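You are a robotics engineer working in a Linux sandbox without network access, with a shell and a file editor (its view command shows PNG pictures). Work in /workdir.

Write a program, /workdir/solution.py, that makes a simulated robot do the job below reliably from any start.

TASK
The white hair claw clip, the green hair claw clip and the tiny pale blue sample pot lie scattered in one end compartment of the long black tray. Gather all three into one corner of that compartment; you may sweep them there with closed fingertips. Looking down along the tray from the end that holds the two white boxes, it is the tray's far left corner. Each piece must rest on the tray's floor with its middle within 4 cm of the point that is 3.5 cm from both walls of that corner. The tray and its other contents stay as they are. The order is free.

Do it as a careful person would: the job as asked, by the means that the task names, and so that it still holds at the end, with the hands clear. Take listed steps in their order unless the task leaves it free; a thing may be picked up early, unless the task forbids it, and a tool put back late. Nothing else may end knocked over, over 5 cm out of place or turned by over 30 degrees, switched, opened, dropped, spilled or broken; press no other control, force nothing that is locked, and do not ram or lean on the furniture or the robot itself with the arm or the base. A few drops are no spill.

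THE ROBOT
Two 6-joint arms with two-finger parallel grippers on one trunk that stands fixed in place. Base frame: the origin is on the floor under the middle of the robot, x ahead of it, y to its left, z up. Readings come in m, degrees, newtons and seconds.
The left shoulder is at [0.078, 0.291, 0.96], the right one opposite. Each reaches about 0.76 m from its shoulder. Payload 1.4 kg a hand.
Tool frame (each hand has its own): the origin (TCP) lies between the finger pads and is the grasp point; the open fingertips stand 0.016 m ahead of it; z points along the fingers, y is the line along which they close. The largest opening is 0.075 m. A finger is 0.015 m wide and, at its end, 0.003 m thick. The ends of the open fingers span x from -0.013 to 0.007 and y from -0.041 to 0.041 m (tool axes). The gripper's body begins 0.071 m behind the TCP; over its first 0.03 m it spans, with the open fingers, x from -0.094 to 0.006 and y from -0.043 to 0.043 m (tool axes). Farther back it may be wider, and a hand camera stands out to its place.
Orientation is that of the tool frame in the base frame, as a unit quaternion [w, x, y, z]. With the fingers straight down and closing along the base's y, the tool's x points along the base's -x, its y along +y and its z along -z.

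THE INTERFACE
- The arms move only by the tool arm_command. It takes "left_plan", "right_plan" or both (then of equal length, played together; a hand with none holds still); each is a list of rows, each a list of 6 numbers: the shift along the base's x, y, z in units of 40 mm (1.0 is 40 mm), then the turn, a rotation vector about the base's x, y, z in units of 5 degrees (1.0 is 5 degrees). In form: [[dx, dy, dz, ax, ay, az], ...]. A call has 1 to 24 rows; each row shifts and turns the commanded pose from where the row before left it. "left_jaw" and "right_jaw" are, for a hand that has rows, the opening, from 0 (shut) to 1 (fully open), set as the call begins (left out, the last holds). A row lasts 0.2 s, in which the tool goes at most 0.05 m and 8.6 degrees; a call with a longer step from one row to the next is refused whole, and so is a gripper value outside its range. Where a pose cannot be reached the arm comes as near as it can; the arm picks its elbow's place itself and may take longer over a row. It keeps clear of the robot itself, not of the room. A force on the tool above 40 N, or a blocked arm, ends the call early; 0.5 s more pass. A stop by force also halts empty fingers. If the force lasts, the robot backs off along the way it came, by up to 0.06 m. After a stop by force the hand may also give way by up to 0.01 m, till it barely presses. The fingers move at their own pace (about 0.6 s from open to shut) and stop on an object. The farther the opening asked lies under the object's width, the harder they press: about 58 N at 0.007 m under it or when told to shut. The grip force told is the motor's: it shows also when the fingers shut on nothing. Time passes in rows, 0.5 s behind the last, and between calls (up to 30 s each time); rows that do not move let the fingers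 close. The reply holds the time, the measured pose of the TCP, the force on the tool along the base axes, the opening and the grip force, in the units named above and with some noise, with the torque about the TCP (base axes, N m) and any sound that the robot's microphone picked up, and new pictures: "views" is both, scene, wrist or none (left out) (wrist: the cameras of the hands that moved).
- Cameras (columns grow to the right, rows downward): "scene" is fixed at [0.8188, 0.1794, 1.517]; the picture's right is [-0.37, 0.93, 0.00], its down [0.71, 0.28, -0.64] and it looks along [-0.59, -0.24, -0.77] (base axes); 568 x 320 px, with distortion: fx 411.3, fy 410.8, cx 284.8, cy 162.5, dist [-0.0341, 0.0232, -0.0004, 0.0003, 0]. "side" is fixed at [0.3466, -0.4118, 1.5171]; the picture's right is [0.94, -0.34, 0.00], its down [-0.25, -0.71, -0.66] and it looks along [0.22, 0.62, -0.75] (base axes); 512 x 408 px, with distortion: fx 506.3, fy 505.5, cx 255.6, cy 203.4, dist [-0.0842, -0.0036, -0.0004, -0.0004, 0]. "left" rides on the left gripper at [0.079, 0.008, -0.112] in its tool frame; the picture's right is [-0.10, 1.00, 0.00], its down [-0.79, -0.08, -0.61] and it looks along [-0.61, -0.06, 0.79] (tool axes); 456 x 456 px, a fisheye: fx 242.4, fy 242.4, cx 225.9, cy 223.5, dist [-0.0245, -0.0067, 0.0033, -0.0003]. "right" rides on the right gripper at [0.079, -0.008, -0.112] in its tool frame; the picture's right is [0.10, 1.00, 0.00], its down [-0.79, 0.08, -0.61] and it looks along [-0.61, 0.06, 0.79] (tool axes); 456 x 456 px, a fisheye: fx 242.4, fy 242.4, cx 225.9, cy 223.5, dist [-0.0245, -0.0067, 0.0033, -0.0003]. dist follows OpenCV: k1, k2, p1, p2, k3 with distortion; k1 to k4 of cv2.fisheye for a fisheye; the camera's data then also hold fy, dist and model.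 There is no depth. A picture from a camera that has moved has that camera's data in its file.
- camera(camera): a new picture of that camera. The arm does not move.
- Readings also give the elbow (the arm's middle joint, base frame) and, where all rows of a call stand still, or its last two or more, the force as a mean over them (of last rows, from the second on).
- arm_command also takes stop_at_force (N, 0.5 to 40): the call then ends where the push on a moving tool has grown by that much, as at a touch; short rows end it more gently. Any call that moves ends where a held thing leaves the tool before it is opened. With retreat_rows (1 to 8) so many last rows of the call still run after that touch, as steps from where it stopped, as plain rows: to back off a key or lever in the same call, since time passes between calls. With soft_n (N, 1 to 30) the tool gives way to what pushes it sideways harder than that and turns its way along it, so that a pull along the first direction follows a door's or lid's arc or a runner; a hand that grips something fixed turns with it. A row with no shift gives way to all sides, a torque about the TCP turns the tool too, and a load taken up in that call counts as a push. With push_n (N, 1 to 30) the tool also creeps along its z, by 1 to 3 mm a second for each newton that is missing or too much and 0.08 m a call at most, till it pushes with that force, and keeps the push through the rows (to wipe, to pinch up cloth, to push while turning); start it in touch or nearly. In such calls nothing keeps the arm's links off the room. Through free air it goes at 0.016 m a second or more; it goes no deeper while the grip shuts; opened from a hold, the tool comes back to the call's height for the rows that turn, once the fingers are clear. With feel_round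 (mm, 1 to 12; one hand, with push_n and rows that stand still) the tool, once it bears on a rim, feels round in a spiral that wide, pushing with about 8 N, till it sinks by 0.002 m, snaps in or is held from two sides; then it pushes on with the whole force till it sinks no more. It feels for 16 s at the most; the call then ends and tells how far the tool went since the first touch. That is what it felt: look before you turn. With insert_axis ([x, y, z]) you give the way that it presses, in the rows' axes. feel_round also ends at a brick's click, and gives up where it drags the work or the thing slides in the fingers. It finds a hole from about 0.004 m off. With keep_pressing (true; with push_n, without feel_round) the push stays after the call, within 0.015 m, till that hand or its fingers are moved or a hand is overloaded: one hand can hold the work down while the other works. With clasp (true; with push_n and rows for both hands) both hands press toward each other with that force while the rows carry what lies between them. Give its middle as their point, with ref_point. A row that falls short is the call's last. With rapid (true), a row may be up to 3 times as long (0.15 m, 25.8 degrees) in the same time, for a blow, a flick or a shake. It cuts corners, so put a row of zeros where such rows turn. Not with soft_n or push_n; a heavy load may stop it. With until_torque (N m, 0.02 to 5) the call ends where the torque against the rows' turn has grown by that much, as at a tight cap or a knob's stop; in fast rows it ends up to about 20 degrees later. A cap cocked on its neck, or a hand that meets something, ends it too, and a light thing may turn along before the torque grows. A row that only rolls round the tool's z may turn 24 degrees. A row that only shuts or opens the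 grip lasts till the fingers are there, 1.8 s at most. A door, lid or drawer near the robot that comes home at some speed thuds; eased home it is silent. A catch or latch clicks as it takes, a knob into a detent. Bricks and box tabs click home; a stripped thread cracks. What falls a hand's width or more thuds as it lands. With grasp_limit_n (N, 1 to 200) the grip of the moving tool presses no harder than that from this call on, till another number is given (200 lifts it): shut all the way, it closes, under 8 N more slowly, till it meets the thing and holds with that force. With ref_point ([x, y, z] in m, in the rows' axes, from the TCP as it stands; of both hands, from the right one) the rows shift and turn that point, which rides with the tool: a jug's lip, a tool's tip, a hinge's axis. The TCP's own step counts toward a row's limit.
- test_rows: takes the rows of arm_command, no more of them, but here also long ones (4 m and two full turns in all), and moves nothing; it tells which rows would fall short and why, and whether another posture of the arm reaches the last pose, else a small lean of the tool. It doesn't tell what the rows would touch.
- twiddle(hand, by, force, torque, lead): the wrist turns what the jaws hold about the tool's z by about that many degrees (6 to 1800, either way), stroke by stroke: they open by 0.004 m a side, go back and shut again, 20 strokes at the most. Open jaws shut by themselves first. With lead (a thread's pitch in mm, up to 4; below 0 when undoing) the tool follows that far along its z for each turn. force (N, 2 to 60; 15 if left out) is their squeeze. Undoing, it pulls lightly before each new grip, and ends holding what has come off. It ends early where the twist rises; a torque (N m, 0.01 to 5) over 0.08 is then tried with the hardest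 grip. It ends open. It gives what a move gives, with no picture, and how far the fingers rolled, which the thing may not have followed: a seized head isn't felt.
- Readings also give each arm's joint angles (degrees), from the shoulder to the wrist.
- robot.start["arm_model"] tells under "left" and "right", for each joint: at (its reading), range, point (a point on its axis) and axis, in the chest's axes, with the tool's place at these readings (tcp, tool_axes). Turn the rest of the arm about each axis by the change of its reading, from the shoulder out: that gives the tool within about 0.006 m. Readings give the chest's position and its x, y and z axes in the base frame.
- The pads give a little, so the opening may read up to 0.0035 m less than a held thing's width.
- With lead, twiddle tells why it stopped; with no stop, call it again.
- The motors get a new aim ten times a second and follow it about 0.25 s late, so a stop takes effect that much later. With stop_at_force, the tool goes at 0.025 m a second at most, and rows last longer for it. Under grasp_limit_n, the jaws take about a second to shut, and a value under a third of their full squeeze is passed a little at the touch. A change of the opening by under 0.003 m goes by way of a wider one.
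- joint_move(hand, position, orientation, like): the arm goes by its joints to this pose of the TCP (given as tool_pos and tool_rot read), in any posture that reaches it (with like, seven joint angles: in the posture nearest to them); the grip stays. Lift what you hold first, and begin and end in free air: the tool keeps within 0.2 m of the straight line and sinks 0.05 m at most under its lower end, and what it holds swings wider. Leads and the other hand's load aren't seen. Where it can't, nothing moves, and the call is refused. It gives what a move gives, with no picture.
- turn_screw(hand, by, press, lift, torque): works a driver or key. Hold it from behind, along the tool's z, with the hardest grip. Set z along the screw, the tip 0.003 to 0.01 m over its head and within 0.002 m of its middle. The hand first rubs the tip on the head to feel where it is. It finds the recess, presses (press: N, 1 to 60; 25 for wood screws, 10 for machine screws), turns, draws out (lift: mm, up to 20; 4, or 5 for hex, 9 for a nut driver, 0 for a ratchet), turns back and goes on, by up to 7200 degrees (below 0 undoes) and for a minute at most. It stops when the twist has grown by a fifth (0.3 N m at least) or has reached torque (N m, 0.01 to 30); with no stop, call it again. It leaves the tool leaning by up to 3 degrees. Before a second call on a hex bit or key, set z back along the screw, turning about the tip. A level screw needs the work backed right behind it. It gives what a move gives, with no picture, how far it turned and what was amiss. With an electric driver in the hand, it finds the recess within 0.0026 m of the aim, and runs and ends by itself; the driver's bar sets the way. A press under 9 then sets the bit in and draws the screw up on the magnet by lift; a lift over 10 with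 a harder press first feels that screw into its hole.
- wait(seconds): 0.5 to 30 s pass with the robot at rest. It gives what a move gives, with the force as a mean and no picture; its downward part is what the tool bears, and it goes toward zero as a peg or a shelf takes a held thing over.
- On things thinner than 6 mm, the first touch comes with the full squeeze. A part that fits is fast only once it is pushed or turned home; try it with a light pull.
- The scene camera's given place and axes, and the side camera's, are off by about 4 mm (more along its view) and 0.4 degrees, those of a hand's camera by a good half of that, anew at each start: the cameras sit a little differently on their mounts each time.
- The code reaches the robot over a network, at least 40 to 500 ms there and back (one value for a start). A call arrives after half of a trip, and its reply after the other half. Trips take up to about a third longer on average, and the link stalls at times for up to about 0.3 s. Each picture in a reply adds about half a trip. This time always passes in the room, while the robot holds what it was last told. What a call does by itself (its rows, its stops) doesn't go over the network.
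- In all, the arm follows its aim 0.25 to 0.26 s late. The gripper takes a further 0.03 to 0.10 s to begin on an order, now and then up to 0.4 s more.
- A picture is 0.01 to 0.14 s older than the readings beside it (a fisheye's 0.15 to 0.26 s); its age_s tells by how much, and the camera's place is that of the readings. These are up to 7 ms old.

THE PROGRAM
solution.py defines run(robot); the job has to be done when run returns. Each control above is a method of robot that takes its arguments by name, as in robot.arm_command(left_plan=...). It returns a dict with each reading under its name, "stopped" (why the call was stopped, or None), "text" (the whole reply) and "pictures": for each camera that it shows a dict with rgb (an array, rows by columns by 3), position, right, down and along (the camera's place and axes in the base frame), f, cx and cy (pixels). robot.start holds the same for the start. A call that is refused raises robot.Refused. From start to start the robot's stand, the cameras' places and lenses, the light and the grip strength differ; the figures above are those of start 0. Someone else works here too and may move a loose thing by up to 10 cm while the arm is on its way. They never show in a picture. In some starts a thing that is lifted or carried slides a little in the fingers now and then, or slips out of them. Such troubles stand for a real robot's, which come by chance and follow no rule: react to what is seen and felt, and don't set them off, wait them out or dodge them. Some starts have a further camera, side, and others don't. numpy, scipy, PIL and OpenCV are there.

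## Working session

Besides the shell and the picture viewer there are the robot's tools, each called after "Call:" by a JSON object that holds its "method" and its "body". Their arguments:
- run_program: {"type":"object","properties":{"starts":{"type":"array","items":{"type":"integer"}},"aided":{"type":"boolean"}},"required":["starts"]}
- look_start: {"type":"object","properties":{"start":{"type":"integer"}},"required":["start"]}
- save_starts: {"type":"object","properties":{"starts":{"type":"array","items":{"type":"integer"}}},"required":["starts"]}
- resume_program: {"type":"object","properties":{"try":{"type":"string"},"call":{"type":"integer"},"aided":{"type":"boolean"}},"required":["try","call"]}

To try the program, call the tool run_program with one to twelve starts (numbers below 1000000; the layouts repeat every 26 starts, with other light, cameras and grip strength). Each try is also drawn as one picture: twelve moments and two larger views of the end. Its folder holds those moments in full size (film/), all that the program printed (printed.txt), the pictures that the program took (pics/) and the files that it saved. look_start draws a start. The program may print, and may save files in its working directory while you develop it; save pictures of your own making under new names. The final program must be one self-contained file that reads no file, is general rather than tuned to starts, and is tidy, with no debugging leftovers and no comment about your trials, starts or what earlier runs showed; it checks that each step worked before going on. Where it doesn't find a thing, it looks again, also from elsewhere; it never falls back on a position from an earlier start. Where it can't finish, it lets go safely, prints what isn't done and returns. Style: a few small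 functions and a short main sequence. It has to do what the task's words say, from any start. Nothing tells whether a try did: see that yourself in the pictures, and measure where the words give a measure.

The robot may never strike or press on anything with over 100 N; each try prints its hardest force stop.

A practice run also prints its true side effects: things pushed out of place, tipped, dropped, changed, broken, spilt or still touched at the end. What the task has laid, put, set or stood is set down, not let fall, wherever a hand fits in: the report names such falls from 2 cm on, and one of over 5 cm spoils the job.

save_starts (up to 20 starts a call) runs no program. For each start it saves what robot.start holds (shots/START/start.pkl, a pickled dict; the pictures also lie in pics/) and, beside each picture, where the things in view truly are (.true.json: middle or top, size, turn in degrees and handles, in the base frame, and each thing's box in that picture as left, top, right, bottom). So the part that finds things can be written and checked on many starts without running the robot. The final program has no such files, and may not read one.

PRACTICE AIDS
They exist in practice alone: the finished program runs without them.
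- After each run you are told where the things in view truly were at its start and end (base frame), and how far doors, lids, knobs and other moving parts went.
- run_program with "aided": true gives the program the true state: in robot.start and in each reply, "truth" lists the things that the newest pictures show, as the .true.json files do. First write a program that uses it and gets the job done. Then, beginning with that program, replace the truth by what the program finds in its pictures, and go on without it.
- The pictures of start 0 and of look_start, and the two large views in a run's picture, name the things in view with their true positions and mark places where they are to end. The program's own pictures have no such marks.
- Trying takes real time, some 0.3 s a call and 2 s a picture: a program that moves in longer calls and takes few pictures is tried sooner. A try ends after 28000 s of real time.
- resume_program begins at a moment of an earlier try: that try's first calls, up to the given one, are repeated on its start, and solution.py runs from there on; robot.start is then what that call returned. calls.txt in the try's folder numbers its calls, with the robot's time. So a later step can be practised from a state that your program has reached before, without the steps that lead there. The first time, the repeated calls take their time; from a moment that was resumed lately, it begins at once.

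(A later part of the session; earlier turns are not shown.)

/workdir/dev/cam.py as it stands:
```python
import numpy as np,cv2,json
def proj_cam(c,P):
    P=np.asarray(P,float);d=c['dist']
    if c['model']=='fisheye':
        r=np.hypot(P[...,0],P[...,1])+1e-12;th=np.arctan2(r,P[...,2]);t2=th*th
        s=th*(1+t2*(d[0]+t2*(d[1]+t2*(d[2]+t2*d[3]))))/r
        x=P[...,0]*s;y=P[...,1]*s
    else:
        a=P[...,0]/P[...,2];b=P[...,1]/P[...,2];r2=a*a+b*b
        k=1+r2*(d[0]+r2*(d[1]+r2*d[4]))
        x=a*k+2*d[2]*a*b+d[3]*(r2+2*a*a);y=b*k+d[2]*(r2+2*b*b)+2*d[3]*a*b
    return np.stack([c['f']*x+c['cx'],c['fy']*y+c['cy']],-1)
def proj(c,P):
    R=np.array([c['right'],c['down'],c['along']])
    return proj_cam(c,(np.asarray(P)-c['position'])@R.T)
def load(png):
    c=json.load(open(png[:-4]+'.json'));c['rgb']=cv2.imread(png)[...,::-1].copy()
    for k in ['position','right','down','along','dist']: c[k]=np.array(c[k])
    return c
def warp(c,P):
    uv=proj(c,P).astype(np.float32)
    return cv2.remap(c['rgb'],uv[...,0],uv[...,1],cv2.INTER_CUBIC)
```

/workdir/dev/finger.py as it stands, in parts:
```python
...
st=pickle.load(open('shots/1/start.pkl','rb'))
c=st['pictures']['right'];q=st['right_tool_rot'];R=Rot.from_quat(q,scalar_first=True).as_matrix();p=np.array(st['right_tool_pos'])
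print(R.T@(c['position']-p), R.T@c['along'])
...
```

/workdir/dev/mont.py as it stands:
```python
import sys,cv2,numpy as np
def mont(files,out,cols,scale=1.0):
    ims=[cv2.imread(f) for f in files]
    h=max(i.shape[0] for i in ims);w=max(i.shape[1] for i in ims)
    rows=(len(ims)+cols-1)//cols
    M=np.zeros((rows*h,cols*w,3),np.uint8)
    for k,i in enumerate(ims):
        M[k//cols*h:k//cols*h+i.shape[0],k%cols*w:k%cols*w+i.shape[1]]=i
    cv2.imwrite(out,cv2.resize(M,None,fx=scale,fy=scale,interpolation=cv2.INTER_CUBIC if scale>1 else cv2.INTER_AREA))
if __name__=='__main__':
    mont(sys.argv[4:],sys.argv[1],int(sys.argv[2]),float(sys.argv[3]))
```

View /workdir/pics/z.png

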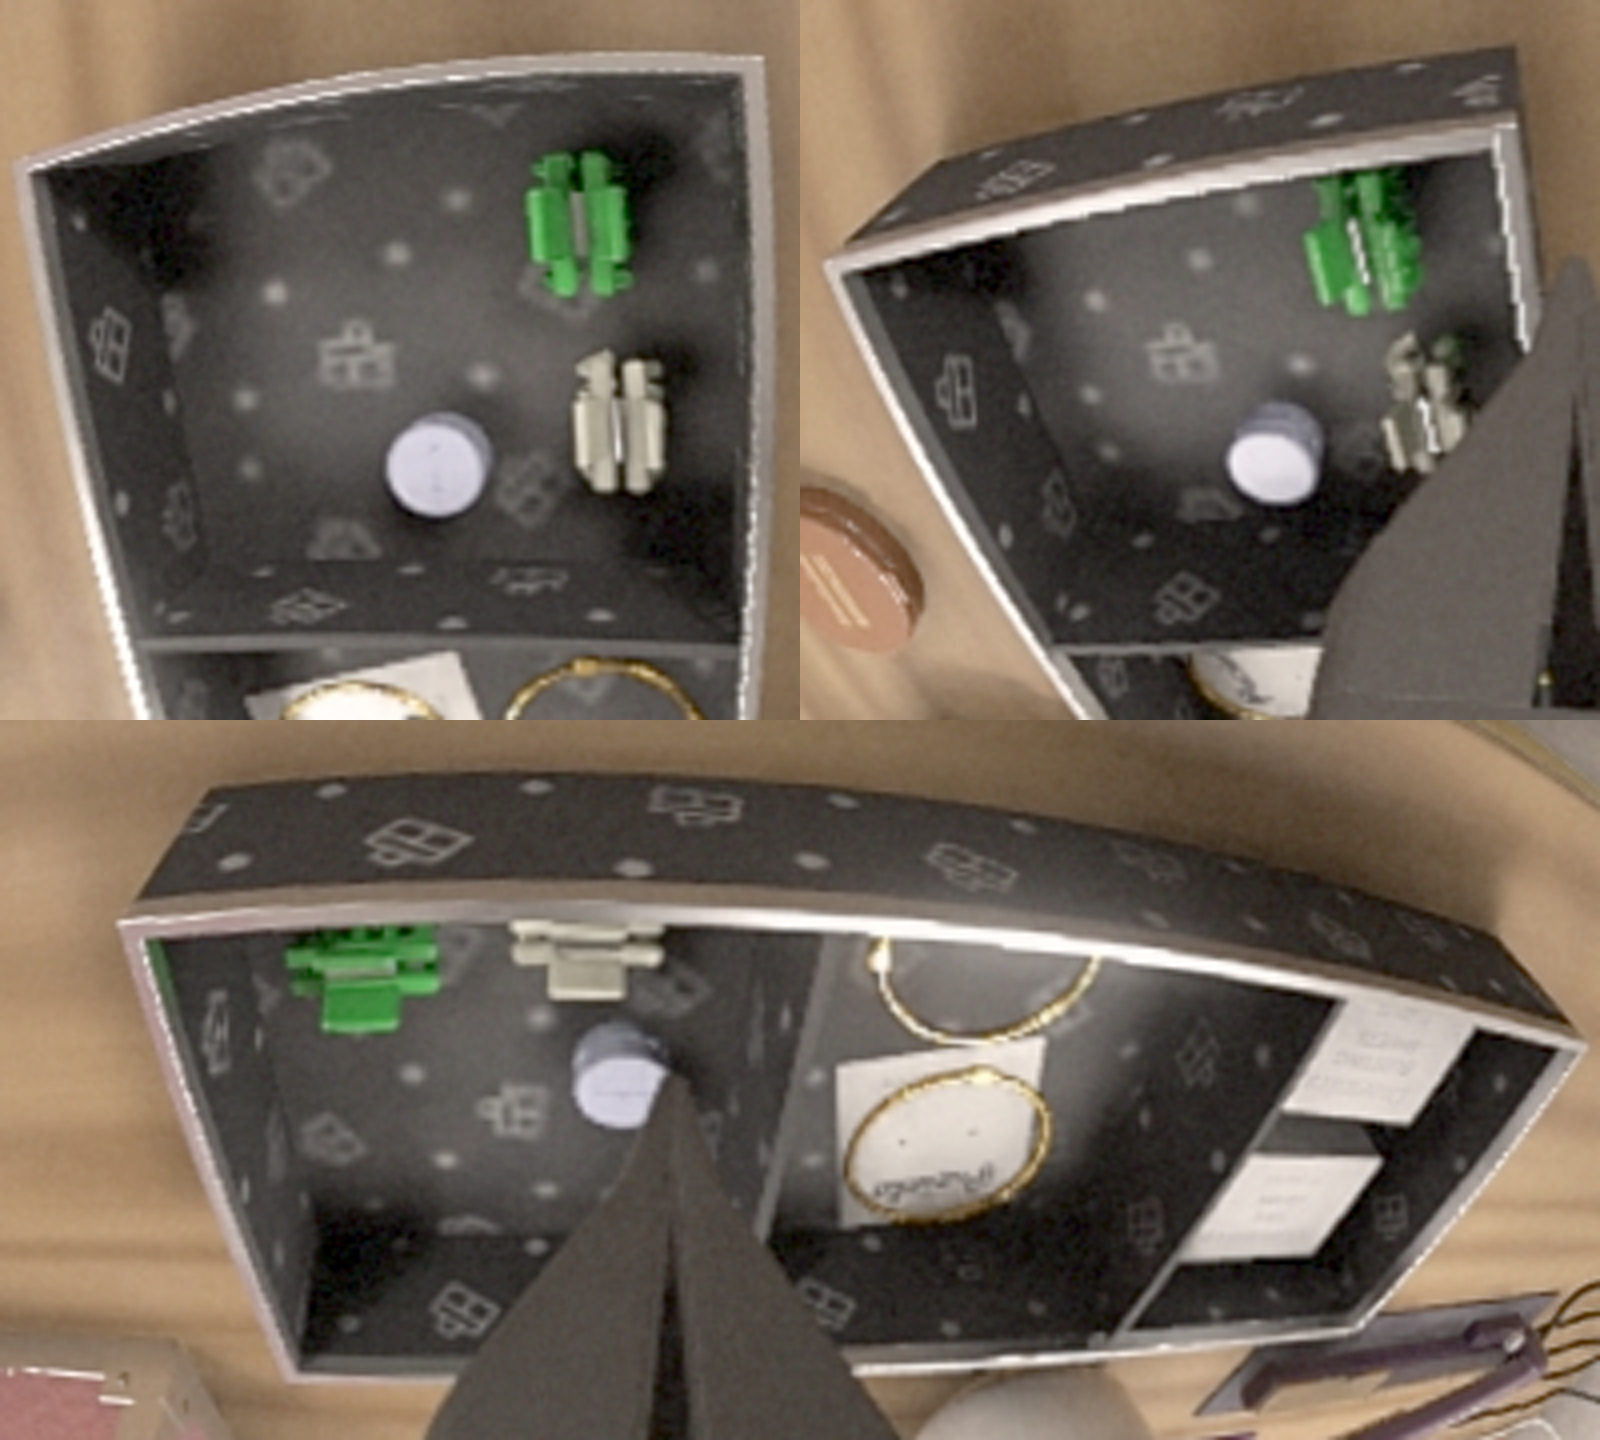

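```bash
cd /workdir; cat > dev/rim.py <<'E'
import numpy as np,cv2,json
from scipy.spatial.transform import Rotation as Rot
from scipy.optimize import least_squares
from scipy import ndimage
from cam import proj_cam,load
HW,HL,RZ=0.0675,0.174,0.049
def rim_points():
    P=[];N=[]
    for s in(-1,1):
        for y in np.linspace(-HL+0.005,HL-0.005,60): P.append([s*HW,y,RZ]);N.append([s,0,0])
        for x in np.linspace(-HW+0.005,HW-0.005,30): P.append([x,s*HL,RZ]);N.append([0,s,0])
    return np.array(P),np.array(N,float)
RP,RN=rim_points();RT=np.cross([0,0,1],RN)
def cam_R(c): return np.array([c['right'],c['down'],c['along']]).T
def hand_mask(c,tp,tR,opening):
    m=np.zeros(c['rgb'].shape[:2],np.uint8)
    cv2.circle(m,(int(c['cx']),int(c['cy'])),int(c['f']*1.06),1,-1)
    def fill(P):
        uv=proj_cam(c,(np.array(P)@tR.T+tp-c['position'])@cam_R(c))
        cv2.fillConvexPoly(m,cv2.convexHull(uv.astype(np.int32)),0)
    o=opening/2
    for s in(-1,1):
        fill([[x,s*(o+y),z] for x,y,z in[(0.008,-0.005,0.024),(0.008,0.008,0.024),(0.008,0.03,-0.045),(0.008,0.03,-0.075),(-0.06,-0.005,-0.05),(0.008,-0.005,-0.075)]])
    for y0 in np.arange(-0.05,0.05,0.02):
        fill([[x,y,z] for x,z in[(0.008,-0.055),(0.0,-0.1),(-0.01,-0.15)] for y in(y0,y0+0.02)])
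    return m>0
def edge_maps(c,mask,nb=16):
    g=cv2.GaussianBlur(cv2.cvtColor(c['rgb'],cv2.COLOR_RGB2GRAY),(0,0),0.8)
    lg=np.log(g.astype(np.float32)+12)*80
    gx=cv2.Sobel(lg,cv2.CV_32F,1,0);gy=cv2.Sobel(lg,cv2.CV_32F,0,1)
    e=(cv2.Canny(gx.astype(np.int16),gy.astype(np.int16),90,130,L2gradient=True)>0)&mask
    ang=np.arctan2(gy,gx)
    D=np.stack([cv2.distanceTransform((~(e&(np.cos(ang-2*np.pi*k/nb)>np.cos(np.radians(22))))).astype(np.uint8),cv2.DIST_L2,3) for k in range(nb)])
    return D,e
def view(c,R,t,sel=slice(None)):
    # R,t: camera<-tray (batched)
    P=RP[sel]@np.swapaxes(R,-1,-2)+t[...,None,:]
    uv=proj_cam(c,P);d=proj_cam(c,P+0.001*RT[sel]@np.swapaxes(R,-1,-2))-uv
    n=np.stack([-d[...,1],d[...,0]],-1);n/=np.linalg.norm(n,axis=-1,keepdims=True)
    return uv,n
def inside(mask,uv):
    h,w=mask.shape;i=np.rint(uv).astype(int)
    ok=(i[...,0]>=0)&(i[...,0]<w)&(i[...,1]>=0)&(i[...,1]<h)
    x=i[...,0].clip(0,w-1);y=i[...,1].clip(0,h-1)
    return ok&mask[y,x],x,y
def fit(c,mask,pose,sig,x0=None,rng=np.random.default_rng(0),coarse=True):
    D,e=edge_maps(c,mask);nb=len(D)
    x=np.zeros(len(sig)) if x0 is None else x0
    if coarse:
        X=x+rng.normal(size=(3000,len(sig)))*sig
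        for it,cap in enumerate([20,15,12,9,7,5,4,3]):
            uv,n=view(c,*pose(X),slice(1,None,3));ok,ix,iy=inside(mask,uv)
            b=np.rint(np.arctan2(n[...,1],n[...,0])/2/np.pi*nb).astype(int)%nb
            cost=np.where(ok,np.minimum(D[b,iy,ix]/cap,1),0.6).mean(1)+0.002*((X/sig)**2).sum(1)
            E=X[np.argsort(cost)[:40]]
            X=E[rng.integers(40,size=800)]+0.6*(E[rng.integers(40,size=800)]-E[rng.integers(40,size=800)]);X[:40]=E
        x=E[0]
    g=cv2.GaussianBlur(cv2.cvtColor(c['rgb'],cv2.COLOR_RGB2GRAY).astype(np.float32),(0,0),0.7)
    for r in[5,3,2,2]:
        uv,n=view(c,*pose(x));ok,_,_=inside(mask,uv)
        s=np.arange(-r-0.5,r+0.51,0.25);Q=uv[:,None]+s[:,None]*n[:,None]
        prof=ndimage.map_coordinates(g,[Q[...,1],Q[...,0]],order=3,mode='nearest')
        dp=prof[:,4:]-prof[:,:-4];k=dp.argmax(1);ok&=(dp.max(1)>8)&(k>0)&(k<dp.shape[1]-1)
        hit=uv+s[k+2][:,None]*n
        def res(x):
            d=((view(c,*pose(x))[0]-hit)*n).sum(1)[ok]/0.5
            return np.r_[np.sign(d)*np.sqrt(np.log1p(d*d)),0.5*x/sig]
        sol=least_squares(res,x,x_scale=sig);x=sol.x
    d=((view(c,*pose(x))[0]-hit)*n).sum(1)
    return x,ok,d,hit,inside(mask,uv)[0],sol
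MOUNT={}
def tool_from_cam(c,hand):
    import pickle
    if hand not in MOUNT:
        st=pickle.load(open('/workdir/shots/0/start.pkl','rb'));c0=st['pictures'][hand]
        MOUNT[hand]=(cam_R(c0).T@(np.array(st[hand+'_tool_pos'])-c0['position']),cam_R(c0).T@Rot.from_quat(st[hand+'_tool_rot'],scalar_first=True).as_matrix())
    p,R=MOUNT[hand];return c['position']+cam_R(c)@p,cam_R(c)@R
def hand_pose(c,tp,T):
    def pose(x):
        E=Rot.from_rotvec(x[...,3:]).as_matrix()
        R=np.swapaxes(E@cam_R(c),-1,-2);pos=tp+x[...,:3]+E@(c['position']-tp)
        return R,(R@(T-pos)[...,None])[...,0]
    return pose
def draw(c,pose,x,ok,hit,mask,s=1):
    im=c['rgb'][...,::-1].copy();im[~mask]//=2;im=cv2.resize(im,None,fx=s,fy=s)
    for u in view(c,*pose(0*x))[0]: cv2.circle(im,tuple(np.rint((u+.5)*s-.5).astype(int)),0,(255,0,0),-1)
    for u,o in zip(view(c,*pose(x))[0],ok): cv2.circle(im,tuple(np.rint((u+.5)*s-.5).astype(int)),1,(0,255,0) if o else (0,0,255),-1)
    return im
E
cat > dev/t1.py <<'E'
import sys;sys.path.insert(0,'dev')
from rim import *
import glob,time
np.set_printoptions(precision=1,suppress=True,linewidth=160)
ims=[]
for f in sorted(glob.glob('runs/003_start1/pics/*right.png')):
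    c=load(f);tp,tR=tool_from_cam(c,'right');k=int(f.split('/')[-1][:3])
    mask=hand_mask(c,tp,tR,0.075 if k<4 else 0);pose=hand_pose(c,tp,np.array([0.5,0.05,0.803]))
    t=time.time();x,ok,d,hit,vis,sol=fit(c,mask,pose,np.r_[[0.008]*3,[0.06]*3])
    sd=np.sqrt(np.diag(np.linalg.inv(sol.jac.T@sol.jac)))
    print(k,tp*1000,x[:3]*1000,np.degrees(x[3:]),(ok&(abs(d)<1)).sum(),vis.sum(),round(np.median(abs(d[ok])),2),sd[:3]*1000,round(time.time()-t,2))
    ims.append(draw(c,pose,x,ok,hit,mask))
cv2.imwrite('pics/z.png',np.vstack([np.hstack(ims[:3]),np.hstack([ims[4],ims[-2],ims[-1]])]))
E
python3 dev/t1.py
```

```text
0 [ 282.1 -177.3 1007.9] [-0.6  5.2  2. ] [-1.2 -3.1  0.1] 92 105 0.03 [2.2 1.3 2.4] 0.34
1 [399.9 -85.6 977.6] [1.4 6.  5.3] [-0.3 -0.8  0.2] 97 97 0.01 [2.5 1.5 4.9] 0.27
2 [481.5 -25.4 922.8] [-4.9  6.4 -0.3] [-0.2 -4.8  0.2] 90 90 0.18 [1.8 0.5 1.8] 0.24
4 [481.  -25.5 920.4] [-2.5  7.3 -1.5] [-0.5 -3.3  0.1] 99 99 0.21 [1.3 0.3 1.3] 0.25
5 [ 423.8 -109.9  884.2] [-2.   6.5 -0.5] [-0.8 -0.7  1.1] 54 54 0.0 [1.2 4.2 9.4] 0.27
11 [ 435.8 -109.3  893.6] [0.6 5.1 6.3] [0.6 0.5 1.6] 52 52 0.03 [2.7 3.6 6.8] 0.38
18 [ 426.5 -112.1  886.1] [0.3 4.3 3.1] [-0.1 -0.8  0.9] 51 51 0.06 [2.1 4.9 9.7] 0.29
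25 [ 428.2 -102.6  893. ] [-0.   6.  -0.1] [-0.6 -2.2  0.2] 53 53 0.02 [1.7 3.5 8.6] 0.25
32 [ 425.5 -109.5  886.4] [-1.4  7.1  1.5] [-0.5 -1.5  0.8] 53 53 0.08 [1.5 4.2 9.4] 0.25
39 [ 424.4 -110.1  893.2] [1.2 4.  7.2] [0.6 0.8 1.7] 54 54 0.03 [2.4 3.8 7.5] 0.24
46 [ 425.4 -109.8  887.6] [-1.   6.5  2.6] [-0.3 -1.1  1. ] 53 53 0.02 [1.7 4.3 9.3] 0.24
48 [ 444.9 -108.5  893.4] [-0.1  6.4  3.1] [ 0.1 -0.6  1.1] 52 52 0.24 [2.8 3.3 6.3] 0.25
49 [ 464.8 -108.6  893.4] [-0.5  8.   0.5] [-0.2 -1.5  0.8] 60 60 0.18 [1.  0.6 1.1] 0.24
50 [ 470.6 -108.4  894.3] [-1.2  8.2 -0.3] [-0.3 -1.8  0.7] 61 61 0.15 [1.  0.5 0.9] 0.25
51 [ 473.1 -108.9  892.4] [-1.5  8.3 -0.9] [-0.3 -2.   0.6] 62 62 0.21 [0.9 0.5 0.8] 0.24
53 [448.7 -41.6 889.1] [-0.4  7.1  5.4] [-1.1 -0.8  0.5] 127 152 0.25 [0.3 0.5 0.5] 0.26
```

View /workdir/pics/z.png

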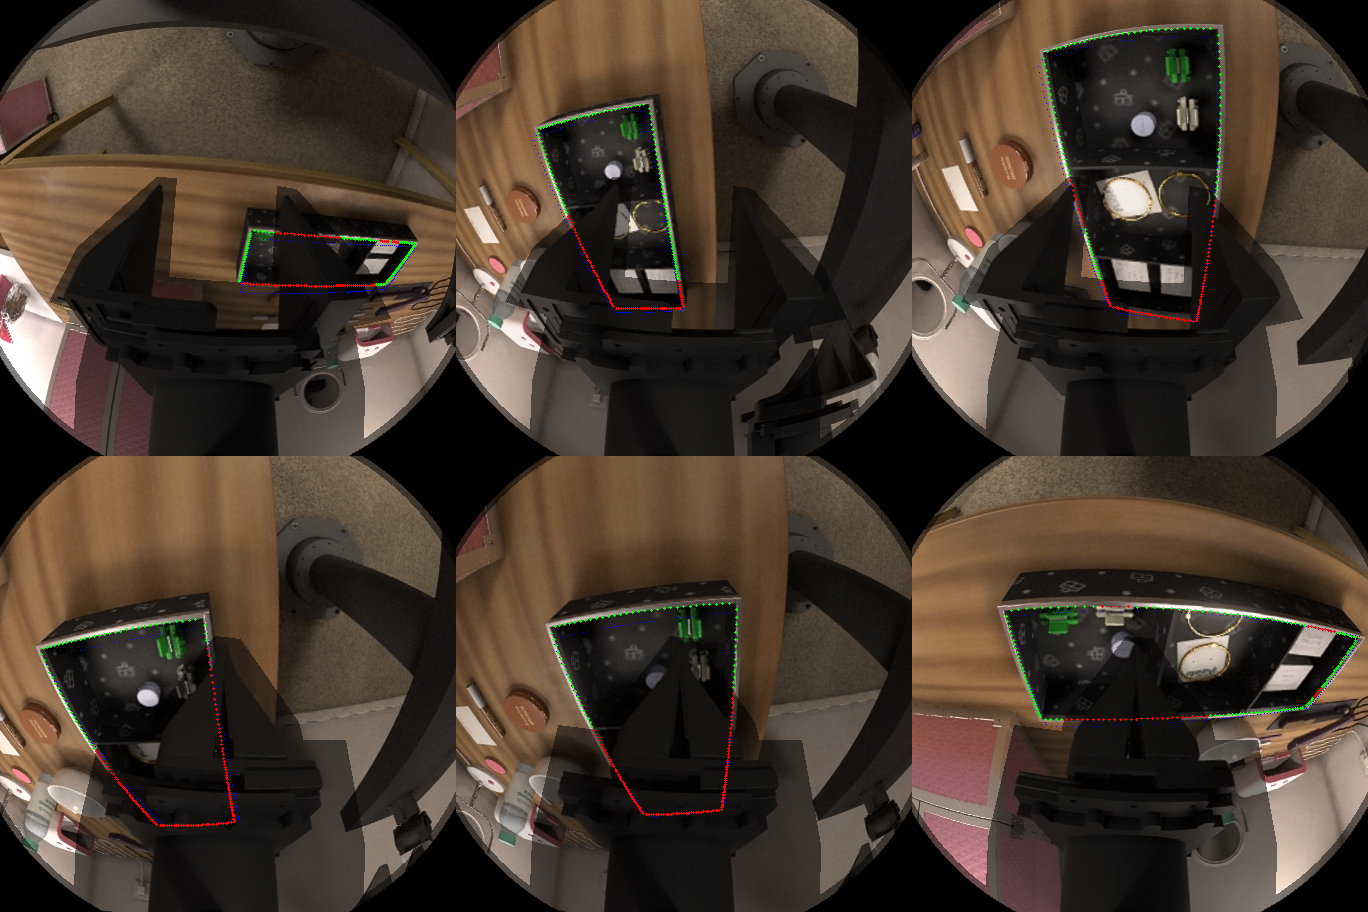

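```bash
cd /workdir; cat > dev/armlib.py <<'E'
import numpy as np, pickle
from scipy.spatial.transform import Rotation as Rot
np.set_printoptions(precision=2,suppress=True,linewidth=200)
DOWN=np.diag([-1.,1,-1]);TIP=np.array([0,0,0.016])
def ori(yaw,lx=0,ly=0):
    return Rot.from_rotvec([-ly,lx,0],degrees=True).as_matrix()@Rot.from_euler('Z',yaw,degrees=True).as_matrix()@DOWN
class Arm:
    def __init__(s,robot,hand):
        s.r=robot;s.h=hand;st=robot.start;m=st['arm_model'][hand]
        A=np.array(st['chest axes']).T;o=np.array(st['chest position'])
        s.use=np.linalg.norm(m['axis'],axis=1)>0.5
        s.axes=np.array(m['axis'])[s.use]@A.T;s.pts=np.array(m['point'])[s.use]@A.T+o
        s.q0=np.array(m['at'])[s.use];s.rng=np.array(m['range'])[s.use]
        s.R0=Rot.from_matrix(A@np.array(m['tool_axes']).T).as_matrix();s.p0=A@m['tcp']+o
        s.read(st);s.cp=s.p.copy();s.cR=s.R.copy();s.log=[dict(d=st,cp=s.cp,cR=s.cR)]
    def fk(s,q):
        R=np.eye(3);t=np.zeros(3);ax=[];pt=[]
        for a,p,d in zip(s.axes,s.pts,np.radians(q-s.q0)):
            ax.append(R@a);pt.append(R@p+t);Rj=Rot.from_rotvec(a*d).as_matrix();t=t+R@(p-Rj@p);R=R@Rj
        p=R@s.p0+t;ax=np.array(ax)
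        return p,R@s.R0,np.c_[np.cross(ax,p-np.array(pt)),ax].T
    def ik(s,p,R):
        q=np.array([35,55,50,70,90,0.])
        for i in range(30):
            pp,RR,J=s.fk(q);e=np.r_[p-pp,Rot.from_matrix(R@RR.T).as_rotvec()]
            if abs(e).max()<1e-6: return q
            dq=np.degrees(np.linalg.solve(J.T@J+1e-5*np.eye(6),J.T@e));q=q+dq/max(1,abs(dq).max()/20)
        return q*np.nan
    def ok(s,p,R):
        q=s.ik(p,R);return bool(np.all(q>s.rng[:,0]+[4,4,22,4,4,4])&np.all(q<s.rng[:,1]-4))
    def read(s,d):
        s.d=d;s.p=np.array(d[s.h+'_tool_pos']);s.R=Rot.from_quat(d[s.h+'_tool_rot'],scalar_first=True).as_matrix()
    def tip(s,p,R,**kw): return s.go(p-R@TIP,R,**kw)
    def go(s,p,R,step=0.02,rest=1,**kw):
        if not s.ok(p,R): print('skip',p,s.ik(p,R));return
        dp=np.array(p)-s.cp;dr=Rot.from_matrix(R@s.cR.T).as_rotvec(degrees=True)
        n=int(max(1,np.ceil(np.linalg.norm(dp)/step),np.ceil(np.linalg.norm(dr)/8)))
        rows=[list(np.r_[dp/0.04,dr/5]/n)]*n+[[0]*6]*rest
        if 'jaw' in kw: kw[s.h+'_jaw']=kw.pop('jaw')
        d=s.r.arm_command(**{s.h+'_plan':rows},**kw);s.read(d);s.cp=np.array(p,float);s.cR=R
        s.log.append(dict(d=d,cp=s.cp,cR=s.cR))
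        if d['stopped'] or 'reach' in d['text']: print(len(s.log)-1,d['stopped'],[l for l in d['text'].split('\n') if 'reach' in l])
        return d
    def save(s): pickle.dump(s.log,open('log.pkl','wb'))
E
cat > dev/exp2.py <<'E'
def run(robot):
    T=np.array([t for t in robot.start['truth'] if t['name']=='lift-out tray'][0]['centre']);T[2]=0.803
    left=T[1]>0.12;sg=-1 if left else 1
    a=Arm(robot,'left' if left else 'right');W=dict(views='wrist')
    a.tip(T+[-0.08,-0.12,0.14],ori(45*sg,-10,-8*sg),**W)
    a.tip(T+[-0.08,-0.12,0.14],ori(45*sg,-10,-8*sg),jaw=0,rest=5,**W)
    for yaw,lx,ly in[(90,-8,-15),(45,-14,-10),(0,-18,-3)]:
        R=ori(yaw*sg,lx,ly*sg)
        for p in [(-0.04,-0.10,0.07),(0,-0.07,0.09),(-0.03,-0.135,0.065),(0.0,-0.135,0.065),(0.0,-0.135,0.04),(0.0,-0.135,0.022),(0.008,-0.135,0.022),(0.016,-0.135,0.022),(0.008,-0.135,0.022),(0.0,-0.135,0.022),(0.0,-0.135,0.04),(0.0,-0.135,0.075)]:
            a.tip(T+p,R,step=0.008,**W)
    a.tip(T+[-0.08,-0.12,0.14],ori(45*sg,-10,-8*sg),jaw=1,**W)
    a.save()
E
cat dev/armlib.py dev/exp2.py > solution.py
cat > dev/dry.py <<'E'
import sys,pickle,json,numpy as np
sys.path.insert(0,'/workdir')
import solution
class Rb:
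    def __init__(s,k):
        s.start=pickle.load(open(f'/workdir/shots/{k}/start.pkl','rb'));s.start['truth']=json.load(open(f'/workdir/shots/{k}/pics/000_scene.true.json'))['things']
    def arm_command(s,**kw): return s.start
for k in sys.argv[1:]: print('start',k);solution.run(Rb(k))
E
cd /tmp; python3 /workdir/dev/dry.py 0 1 2 3
```

```text
start 0
start 1
start 2
skip [ 0.55 -0.02  0.91] [nan nan nan nan nan nan]
skip [ 0.55 -0.02  0.91] [nan nan nan nan nan nan]
skip [ 0.55 -0.02  0.91] [nan nan nan nan nan nan]
start 3
skip [0.5  0.03 0.91] [nan nan nan nan nan nan]
skip [0.5  0.03 0.91] [nan nan nan nan nan nan]
skip [0.5  0.03 0.91] [nan nan nan nan nan nan]
```

Call:
{"method": "run_program", "body": {"starts": [0,2,3], "aided": true}}

```text
start 0: the program ran to its end; ended at 71 s after 39 calls; force stops 0; side effects: none; picture: runs/004_start0/film.png
truly, at the start (base frame, m): sample pot middle [0.5, 0.061, 0.808], turned -90.0 degrees; lift-out tray lash compartment top [0.5, 0.031, 0.803], turned -90.0 degrees; hair claw clip middle [0.459, 0.005, 0.816], turned -90.0 degrees; hair claw clip middle [0.453, 0.051, 0.815], turned -90.0 degrees; hoop earring middle [0.463, 0.145, 0.805], turned -80.0 degrees; blotting sheet box middle [0.466, 0.269, 0.814], turned -91.0 degrees; lift-out tray middle [0.5, 0.15, 0.826], turned -90.0 degrees; hair claw jaw middle [0.463, 0.051, 0.812], turned to -0.0 degrees (shut 0.0, open 50.0); hair claw jaw middle [0.47, 0.005, 0.813], turned to -0.0 degrees (shut 0.0, open 50.0); sample pot lid middle [0.5, 0.061, 0.814], turned -90.0 degrees; earring card middle [0.528, 0.15, 0.803], turned -76.0 degrees; hoop earring middle [0.531, 0.154, 0.805], turned 180.0 degrees; nail gem box middle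 [0.534, 0.269, 0.814], turned -89.0 degrees; rinsing bowl middle [0.69, 0.24, 0.828], turned -90.0 degrees
truly, at the end (base frame, m): sample pot middle [0.5, 0.061, 0.808], turned -90.0 degrees; lift-out tray lash compartment top [0.5, 0.031, 0.803], turned -90.0 degrees; hair claw clip middle [0.459, 0.005, 0.816], turned -90.0 degrees; hair claw clip middle [0.453, 0.051, 0.815], turned -90.0 degrees; hair claw jaw middle [0.463, 0.051, 0.812], turned to -0.0 degrees (shut 0.0, open 50.0); hair claw jaw middle [0.47, 0.005, 0.813], turned to -0.0 degrees (shut 0.0, open 50.0); sample pot lid middle [0.5, 0.061, 0.814], turned -90.0 degrees; hoop earring middle [0.463, 0.145, 0.805], turned -80.0 degrees; lift-out tray middle [0.5, 0.15, 0.826], turned -90.0 degrees; earring card middle [0.528, 0.15, 0.803], turned -76.0 degrees; hoop earring middle [0.531, 0.154, 0.805], turned 180.0 degrees; blotting sheet box middle [0.466, 0.269, 0.814], turned -91.0 degrees; nail gem box middle [0.534, 0.269, 0.814], turned -89.0 degrees; bronzer compact lid middle [0.69, 0.1, 0.813], turned to -0.0 degrees (shut 0.0, open 120.0); bronzer compact middle [0.69, 0.1, 0.804], turned -90.0 degrees; rinsing bowl middle [0.69, 0.24, 0.828], turned -90.0 degrees
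truly, parts that move: hair claw jaw turns from 0 (shut) to 50 (open) degrees: -0 at the start, -0 to -0 on the way, -0 at the end; hair claw jaw turns from 0 (shut) to 50 (open) degrees: -0 at the start, -0 to -0 on the way, -0 at the end; bronzer compact lid turns from 0 (shut) to 120 (open) degrees: -0 at the start, -0 to -0 on the way, -0 at the end

start 2: the program ran to its end; ended at 82 s after 36 calls; force stops 0; side effects: none; picture: runs/004_start2/film.png
truly, at the start (base frame, m): sample pot middle [0.55, -0.039, 0.808], turned -90.0 degrees; lift-out tray lash compartment top [0.55, -0.069, 0.803], turned -90.0 degrees; hair claw clip middle [0.509, -0.095, 0.816], turned -90.0 degrees; hair claw clip middle [0.503, -0.049, 0.815], turned -90.0 degrees; hair claw jaw middle [0.52, -0.095, 0.813], turned to -0.0 degrees (shut 0.0, open 50.0); hoop earring middle [0.513, 0.045, 0.805], turned -80.0 degrees; blotting sheet box middle [0.516, 0.169, 0.814], turned -91.0 degrees; hair claw jaw middle [0.513, -0.049, 0.812], turned to -0.0 degrees (shut 0.0, open 50.0); lift-out tray middle [0.55, 0.05, 0.826], turned -90.0 degrees; sample pot lid middle [0.55, -0.039, 0.814], turned -90.0 degrees; earring card middle [0.578, 0.05, 0.803], turned -76.0 degrees; hoop earring middle [0.581, 0.054, 0.805], turned 180.0 degrees; nail gem box middle [0.584, 0.169, 0.814], turned -89.0 degrees
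truly, at the end (base frame, m): sample pot middle [0.55, -0.039, 0.808], turned -90.0 degrees; lift-out tray lash compartment top [0.55, -0.069, 0.803], turned -90.0 degrees; hair claw clip middle [0.509, -0.095, 0.816], turned -90.0 degrees; hair claw clip middle [0.503, -0.049, 0.815], turned -90.0 degrees; hair claw jaw middle [0.513, -0.049, 0.812], turned to -0.0 degrees (shut 0.0, open 50.0); hair claw jaw middle [0.52, -0.095, 0.813], turned to -0.0 degrees (shut 0.0, open 50.0); sample pot lid middle [0.55, -0.039, 0.814], turned -90.0 degrees; hoop earring middle [0.513, 0.045, 0.805], turned -80.0 degrees; lift-out tray middle [0.55, 0.05, 0.826], turned -90.0 degrees; earring card middle [0.578, 0.05, 0.803], turned -76.0 degrees; hoop earring middle [0.581, 0.054, 0.805], turned 180.0 degrees; blotting sheet box middle [0.516, 0.169, 0.814], turned -91.0 degrees; nail gem box middle [0.584, 0.169, 0.814], turned -89.0 degrees; bronzer compact lid middle [0.74, 0.0, 0.813], turned to -0.0 degrees (shut 0.0, open 120.0); bronzer compact middle [0.74, 0.0, 0.804], turned -90.0 degrees; rinsing bowl middle [0.74, 0.14, 0.828], turned -90.0 degrees
truly, parts that move: hair claw jaw turns from 0 (shut) to 50 (open) degrees: -0 at the start, -0 to -0 on the way, -0 at the end; hair claw jaw turns from 0 (shut) to 50 (open) degrees: -0 at the start, -0 to -0 on the way, -0 at the end; bronzer compact lid turns from 0 (shut) to 120 (open) degrees: -0 at the start, -0 to -0 on the way, -0 at the end
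skip [ 0.55 -0.02  0.91] [nan nan nan nan nan nan]
skip [ 0.55 -0.02  0.91] [nan nan nan nan nan nan]
skip [ 0.55 -0.02  0.91] [nan nan nan nan nan nan]

start 3: the program ran to its end; ended at 60 s after 36 calls; force stops 0; side effects: none; picture: runs/004_start3/film.png
truly, at the start (base frame, m): sample pot middle [0.5, 0.011, 0.808], turned -90.0 degrees; lift-out tray lash compartment top [0.5, -0.019, 0.803], turned -90.0 degrees; hair claw clip middle [0.459, -0.045, 0.816], turned -90.0 degrees; hair claw clip middle [0.453, 0.001, 0.815], turned -90.0 degrees; blotting sheet box middle [0.466, 0.219, 0.814], turned -91.0 degrees; hoop earring middle [0.463, 0.095, 0.805], turned -80.0 degrees; lift-out tray middle [0.5, 0.1, 0.826], turned -90.0 degrees; hair claw jaw middle [0.463, 0.001, 0.812], turned to -0.0 degrees (shut 0.0, open 50.0); hair claw jaw middle [0.47, -0.045, 0.813], turned to -0.0 degrees (shut 0.0, open 50.0); sample pot lid middle [0.5, 0.011, 0.814], turned -90.0 degrees; earring card middle [0.528, 0.1, 0.803], turned -76.0 degrees; hoop earring middle [0.531, 0.104, 0.805], turned 180.0 degrees; nail gem box middle [0.534, 0.219, 0.814], turned -89.0 degrees; rinsing bowl middle [0.69, 0.19, 0.828], turned -90.0 degrees; bronzer compact lid middle [0.69, 0.05, 0.813], turned to -0.0 degrees (shut 0.0, open 120.0)
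truly, at the end (base frame, m): sample pot middle [0.5, 0.011, 0.808], turned -90.0 degrees; lift-out tray lash compartment top [0.5, -0.019, 0.803], turned -90.0 degrees; hair claw clip middle [0.459, -0.045, 0.816], turned -90.0 degrees; hair claw clip middle [0.453, 0.001, 0.815], turned -90.0 degrees; hair claw jaw middle [0.463, 0.001, 0.812], turned to -0.0 degrees (shut 0.0, open 50.0); hair claw jaw middle [0.47, -0.045, 0.813], turned to -0.0 degrees (shut 0.0, open 50.0); sample pot lid middle [0.5, 0.011, 0.814], turned -90.0 degrees; hoop earring middle [0.463, 0.095, 0.805], turned -80.0 degrees; lift-out tray middle [0.5, 0.1, 0.826], turned -90.0 degrees; earring card middle [0.528, 0.1, 0.803], turned -76.0 degrees; hoop earring middle [0.531, 0.104, 0.805], turned 180.0 degrees; blotting sheet box middle [0.466, 0.219, 0.814], turned -91.0 degrees; nail gem box middle [0.534, 0.219, 0.814], turned -89.0 degrees; bronzer compact lid middle [0.69, 0.05, 0.813], turned to -0.0 degrees (shut 0.0, open 120.0); bronzer compact middle [0.69, 0.05, 0.804], turned -90.0 degrees; rinsing bowl middle [0.69, 0.19, 0.828], turned -90.0 degrees
truly, parts that move: hair claw jaw turns from 0 (shut) to 50 (open) degrees: -0 at the start, -0 to -0 on the way, -0 at the end; hair claw jaw turns from 0 (shut) to 50 (open) degrees: -0 at the start, -0 to -0 on the way, -0 at the end; bronzer compact lid turns from 0 (shut) to 120 (open) degrees: -0 at the start, -0 to -0 on the way, -0 at the end
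skip [0.5  0.03 0.91] [nan nan nan nan nan nan]
skip [0.5  0.03 0.91] [nan nan nan nan nan nan]
skip [0.5  0.03 0.91] [nan nan nan nan nan nan]
```

```bash
cd /workdir; cat > dev/t2.py <<'E'
import sys;sys.path.insert(0,'dev')
from armlib import *
for run,h in[('004_start0','left'),('004_start2','right')]:
    L=pickle.load(open(f'runs/{run}/log.pkl','rb'))
    class R: start=L[0]['d']
    a=Arm(R,h);prev=None
    for k,l in enumerate(L[:15]):
        a.read(l['d']);qc=a.ik(l['cp'],l['cR']);q=a.ik(a.p,a.R);qr=np.array(l['d'][h+'_joint angles'])[a.use]
        if prev is not None: print(k,'dq',(qc-prev).round(1),'lag',q-qc,'pos',((a.p-l['cp'])*1000).round(1),'ikerr',abs(q-qr).max().round(2))
        prev=qc
E
python3 dev/t2.py; python3 dev/mont.py pics/z.png 4 1 $(for r in 0 2 3; do ls runs/004_start$r/pics/*.png | grep -v 000_ | sed -n '3p;7p;19p;30p'; done)
```

```text
1 dq [ 11.8  32.4 -35.  -10.    0.2 -33. ] lag [-0.69 -1.25  0.96  0.    0.17  0.45] pos [0.5 6.6 4.9] ikerr 0.08
2 dq [0. 0. 0. 0. 0. 0.] lag [-0.66 -0.98  0.54 -0.11  0.12  0.44] pos [1.9 5.1 4.8] ikerr 0.1
3 dq [ -4.2  -1.9  19.7 -20.   -7.8 -48.2] lag [ 0.23  0.54  0.05 -0.07  0.45  0.46] pos [-1.2 -0.1 -4.4] ikerr 0.1
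4 dq [ -5.8   4.9 -12.7   8.7  -1.5  -5.7] lag [ 0.11 -0.87  1.07 -0.88  0.36  0.45] pos [-0.4  0.2  2.3] ikerr 0.14
5 dq [ 8.7  2.5  1.5 -5.3  2.2  8.5] lag [-0.12 -0.89  0.33  0.07 -0.24 -0.22] pos [-0.2  0.7  5.6] ikerr 0.1
6 dq [ -2.    7.8 -13.8   6.3  -0.5  -2. ] lag [ 0.17 -0.83  0.9  -0.78  0.19  0.36] pos [-0.3 -1.2  3.2] ikerr 0.07
7 dq [-0.   0.3  5.1 -5.4 -0.  -0. ] lag [ 0.11 -0.89 -0.   -0.05  0.14  0.41] pos [ 0.8 -1.5  7.8] ikerr 0.31
8 dq [-0.   0.6  2.9 -3.6 -0.  -0. ] lag [ 0.15 -0.76 -0.22  0.13  0.28  0.42] pos [ 1.1 -1.6  7.7] ikerr 0.16
9 dq [-0.5  2.1 -3.9  1.9 -0.1 -0.5] lag [ 0.19 -1.01  1.26 -0.88  0.34  0.51] pos [-0.9 -0.5  3.2] ikerr 0.07
10 dq [-0.5  2.3 -4.3  2.1 -0.1 -0.5] lag [ 0.21 -1.17  1.43 -1.03  0.43  0.54] pos [-0.6 -0.7  4. ] ikerr 0.21
11 dq [ 0.5 -2.3  4.3 -2.1  0.1  0.5] lag [-0.11  1.03  0.39 -0.11  0.25  0.01] pos [ -2.1   3.5 -10.9] ikerr 0.12
12 dq [ 0.5 -2.1  3.9 -1.9  0.1  0.5] lag [-0.24  0.92 -0.25  0.2   0.22 -0.25] pos [ 0.4  3.3 -6.8] ikerr 0.13
13 dq [ 0.  -0.6 -2.9  3.6  0.   0. ] lag [-0.14  0.68  1.35 -0.94  0.16 -0.23] pos [ -1.9   3.5 -12. ] ikerr 0.08
14 dq [ 0.  -0.2 -7.6  7.8  0.   0. ] lag [-0.17  0.3   1.48 -1.14  0.07 -0.22] pos [-0.2  2.4 -9.3] ikerr 0.13
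1 dq [  3.3  37.4 -40.3  -9.7  -1.6 -41.3] lag [-0.27  0.25 -0.76  0.65  0.1   0.26] pos [ 0.8 -2.2  1.3] ikerr 0.18
2 dq [0. 0. 0. 0. 0. 0.] lag [-0.23  0.23 -0.86  0.65  0.13  0.3 ] pos [ 0.9 -1.8  1.9] ikerr 0.17
3 dq [  0.1   2.9  11.4 -16.2  -6.9 -43.9] lag [ 0.02 -0.49 -0.57  0.63  0.43  0.41] pos [ 0.5 -0.8  6.7] ikerr 0.11
4 dq [-4.2 -2.1  4.7 -2.  -1.  -4.1] lag [ 0.25  1.18 -0.63  0.75  0.55  0.48] pos [-2.4 -0.4 -7.2] ikerr 0.08
5 dq [ -1.5   9.8 -18.    8.4  -0.3  -1.5] lag [ 0.21 -0.37 -0.26  0.21  0.56  0.43] pos [0.1 0.5 4.5] ikerr 0.18
6 dq [-0.  -0.3  6.3 -6.  -0.  -0. ] lag [ 0.15 -0.05 -0.26  0.41  0.48  0.33] pos [-0.7 -0.3  1.5] ikerr 0.14
7 dq [-0.   0.4  3.4 -3.8 -0.  -0. ] lag [ 0.15 -0.26 -0.75  0.86  0.51  0.35] pos [0.1 0.  5.6] ikerr 0.14
8 dq [-0.4  2.8 -5.2  2.5 -0.1 -0.4] lag [ 0.19 -0.53 -0.02  0.12  0.55  0.41] pos [0.2 0.4 4.8] ikerr 0.11
9 dq [-0.4  3.2 -6.2  3.  -0.1 -0.4] lag [ 0.15 -0.27 -0.6   0.46  0.54  0.37] pos [0.8 0.3 5.3] ikerr 0.2
10 dq [ 0.4 -3.2  6.2 -3.   0.1  0.4] lag [-0.06  1.74 -1.16  1.29  0.47  0.05] pos [ -3.   -3.5 -10.6] ikerr 0.26
11 dq [ 0.4 -2.8  5.2 -2.5  0.1  0.4] lag [-0.22  1.19 -0.55  0.66  0.41 -0.3 ] pos [-1.  -4.2 -8.1] ikerr 0.07
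12 dq [ 0.  -0.4 -3.4  3.8  0.   0. ] lag [-0.16  1.14  0.23  0.02  0.46 -0.26] pos [ -1.6  -4.  -11.2] ikerr 0.11
13 dq [ 0.   0.8 -9.6  8.7  0.   0. ] lag [-0.14  0.2  -0.46  0.17  0.41 -0.18] pos [ 1.8 -2.   0.5] ikerr 0.24
14 dq [ 5.3 -5.4 11.2 -9.2  8.5 49.3] lag [-0.49  0.72  0.38 -0.14 -0.73 -0.29] pos [-0.4 -3.  -8. ] ikerr 0.14
```

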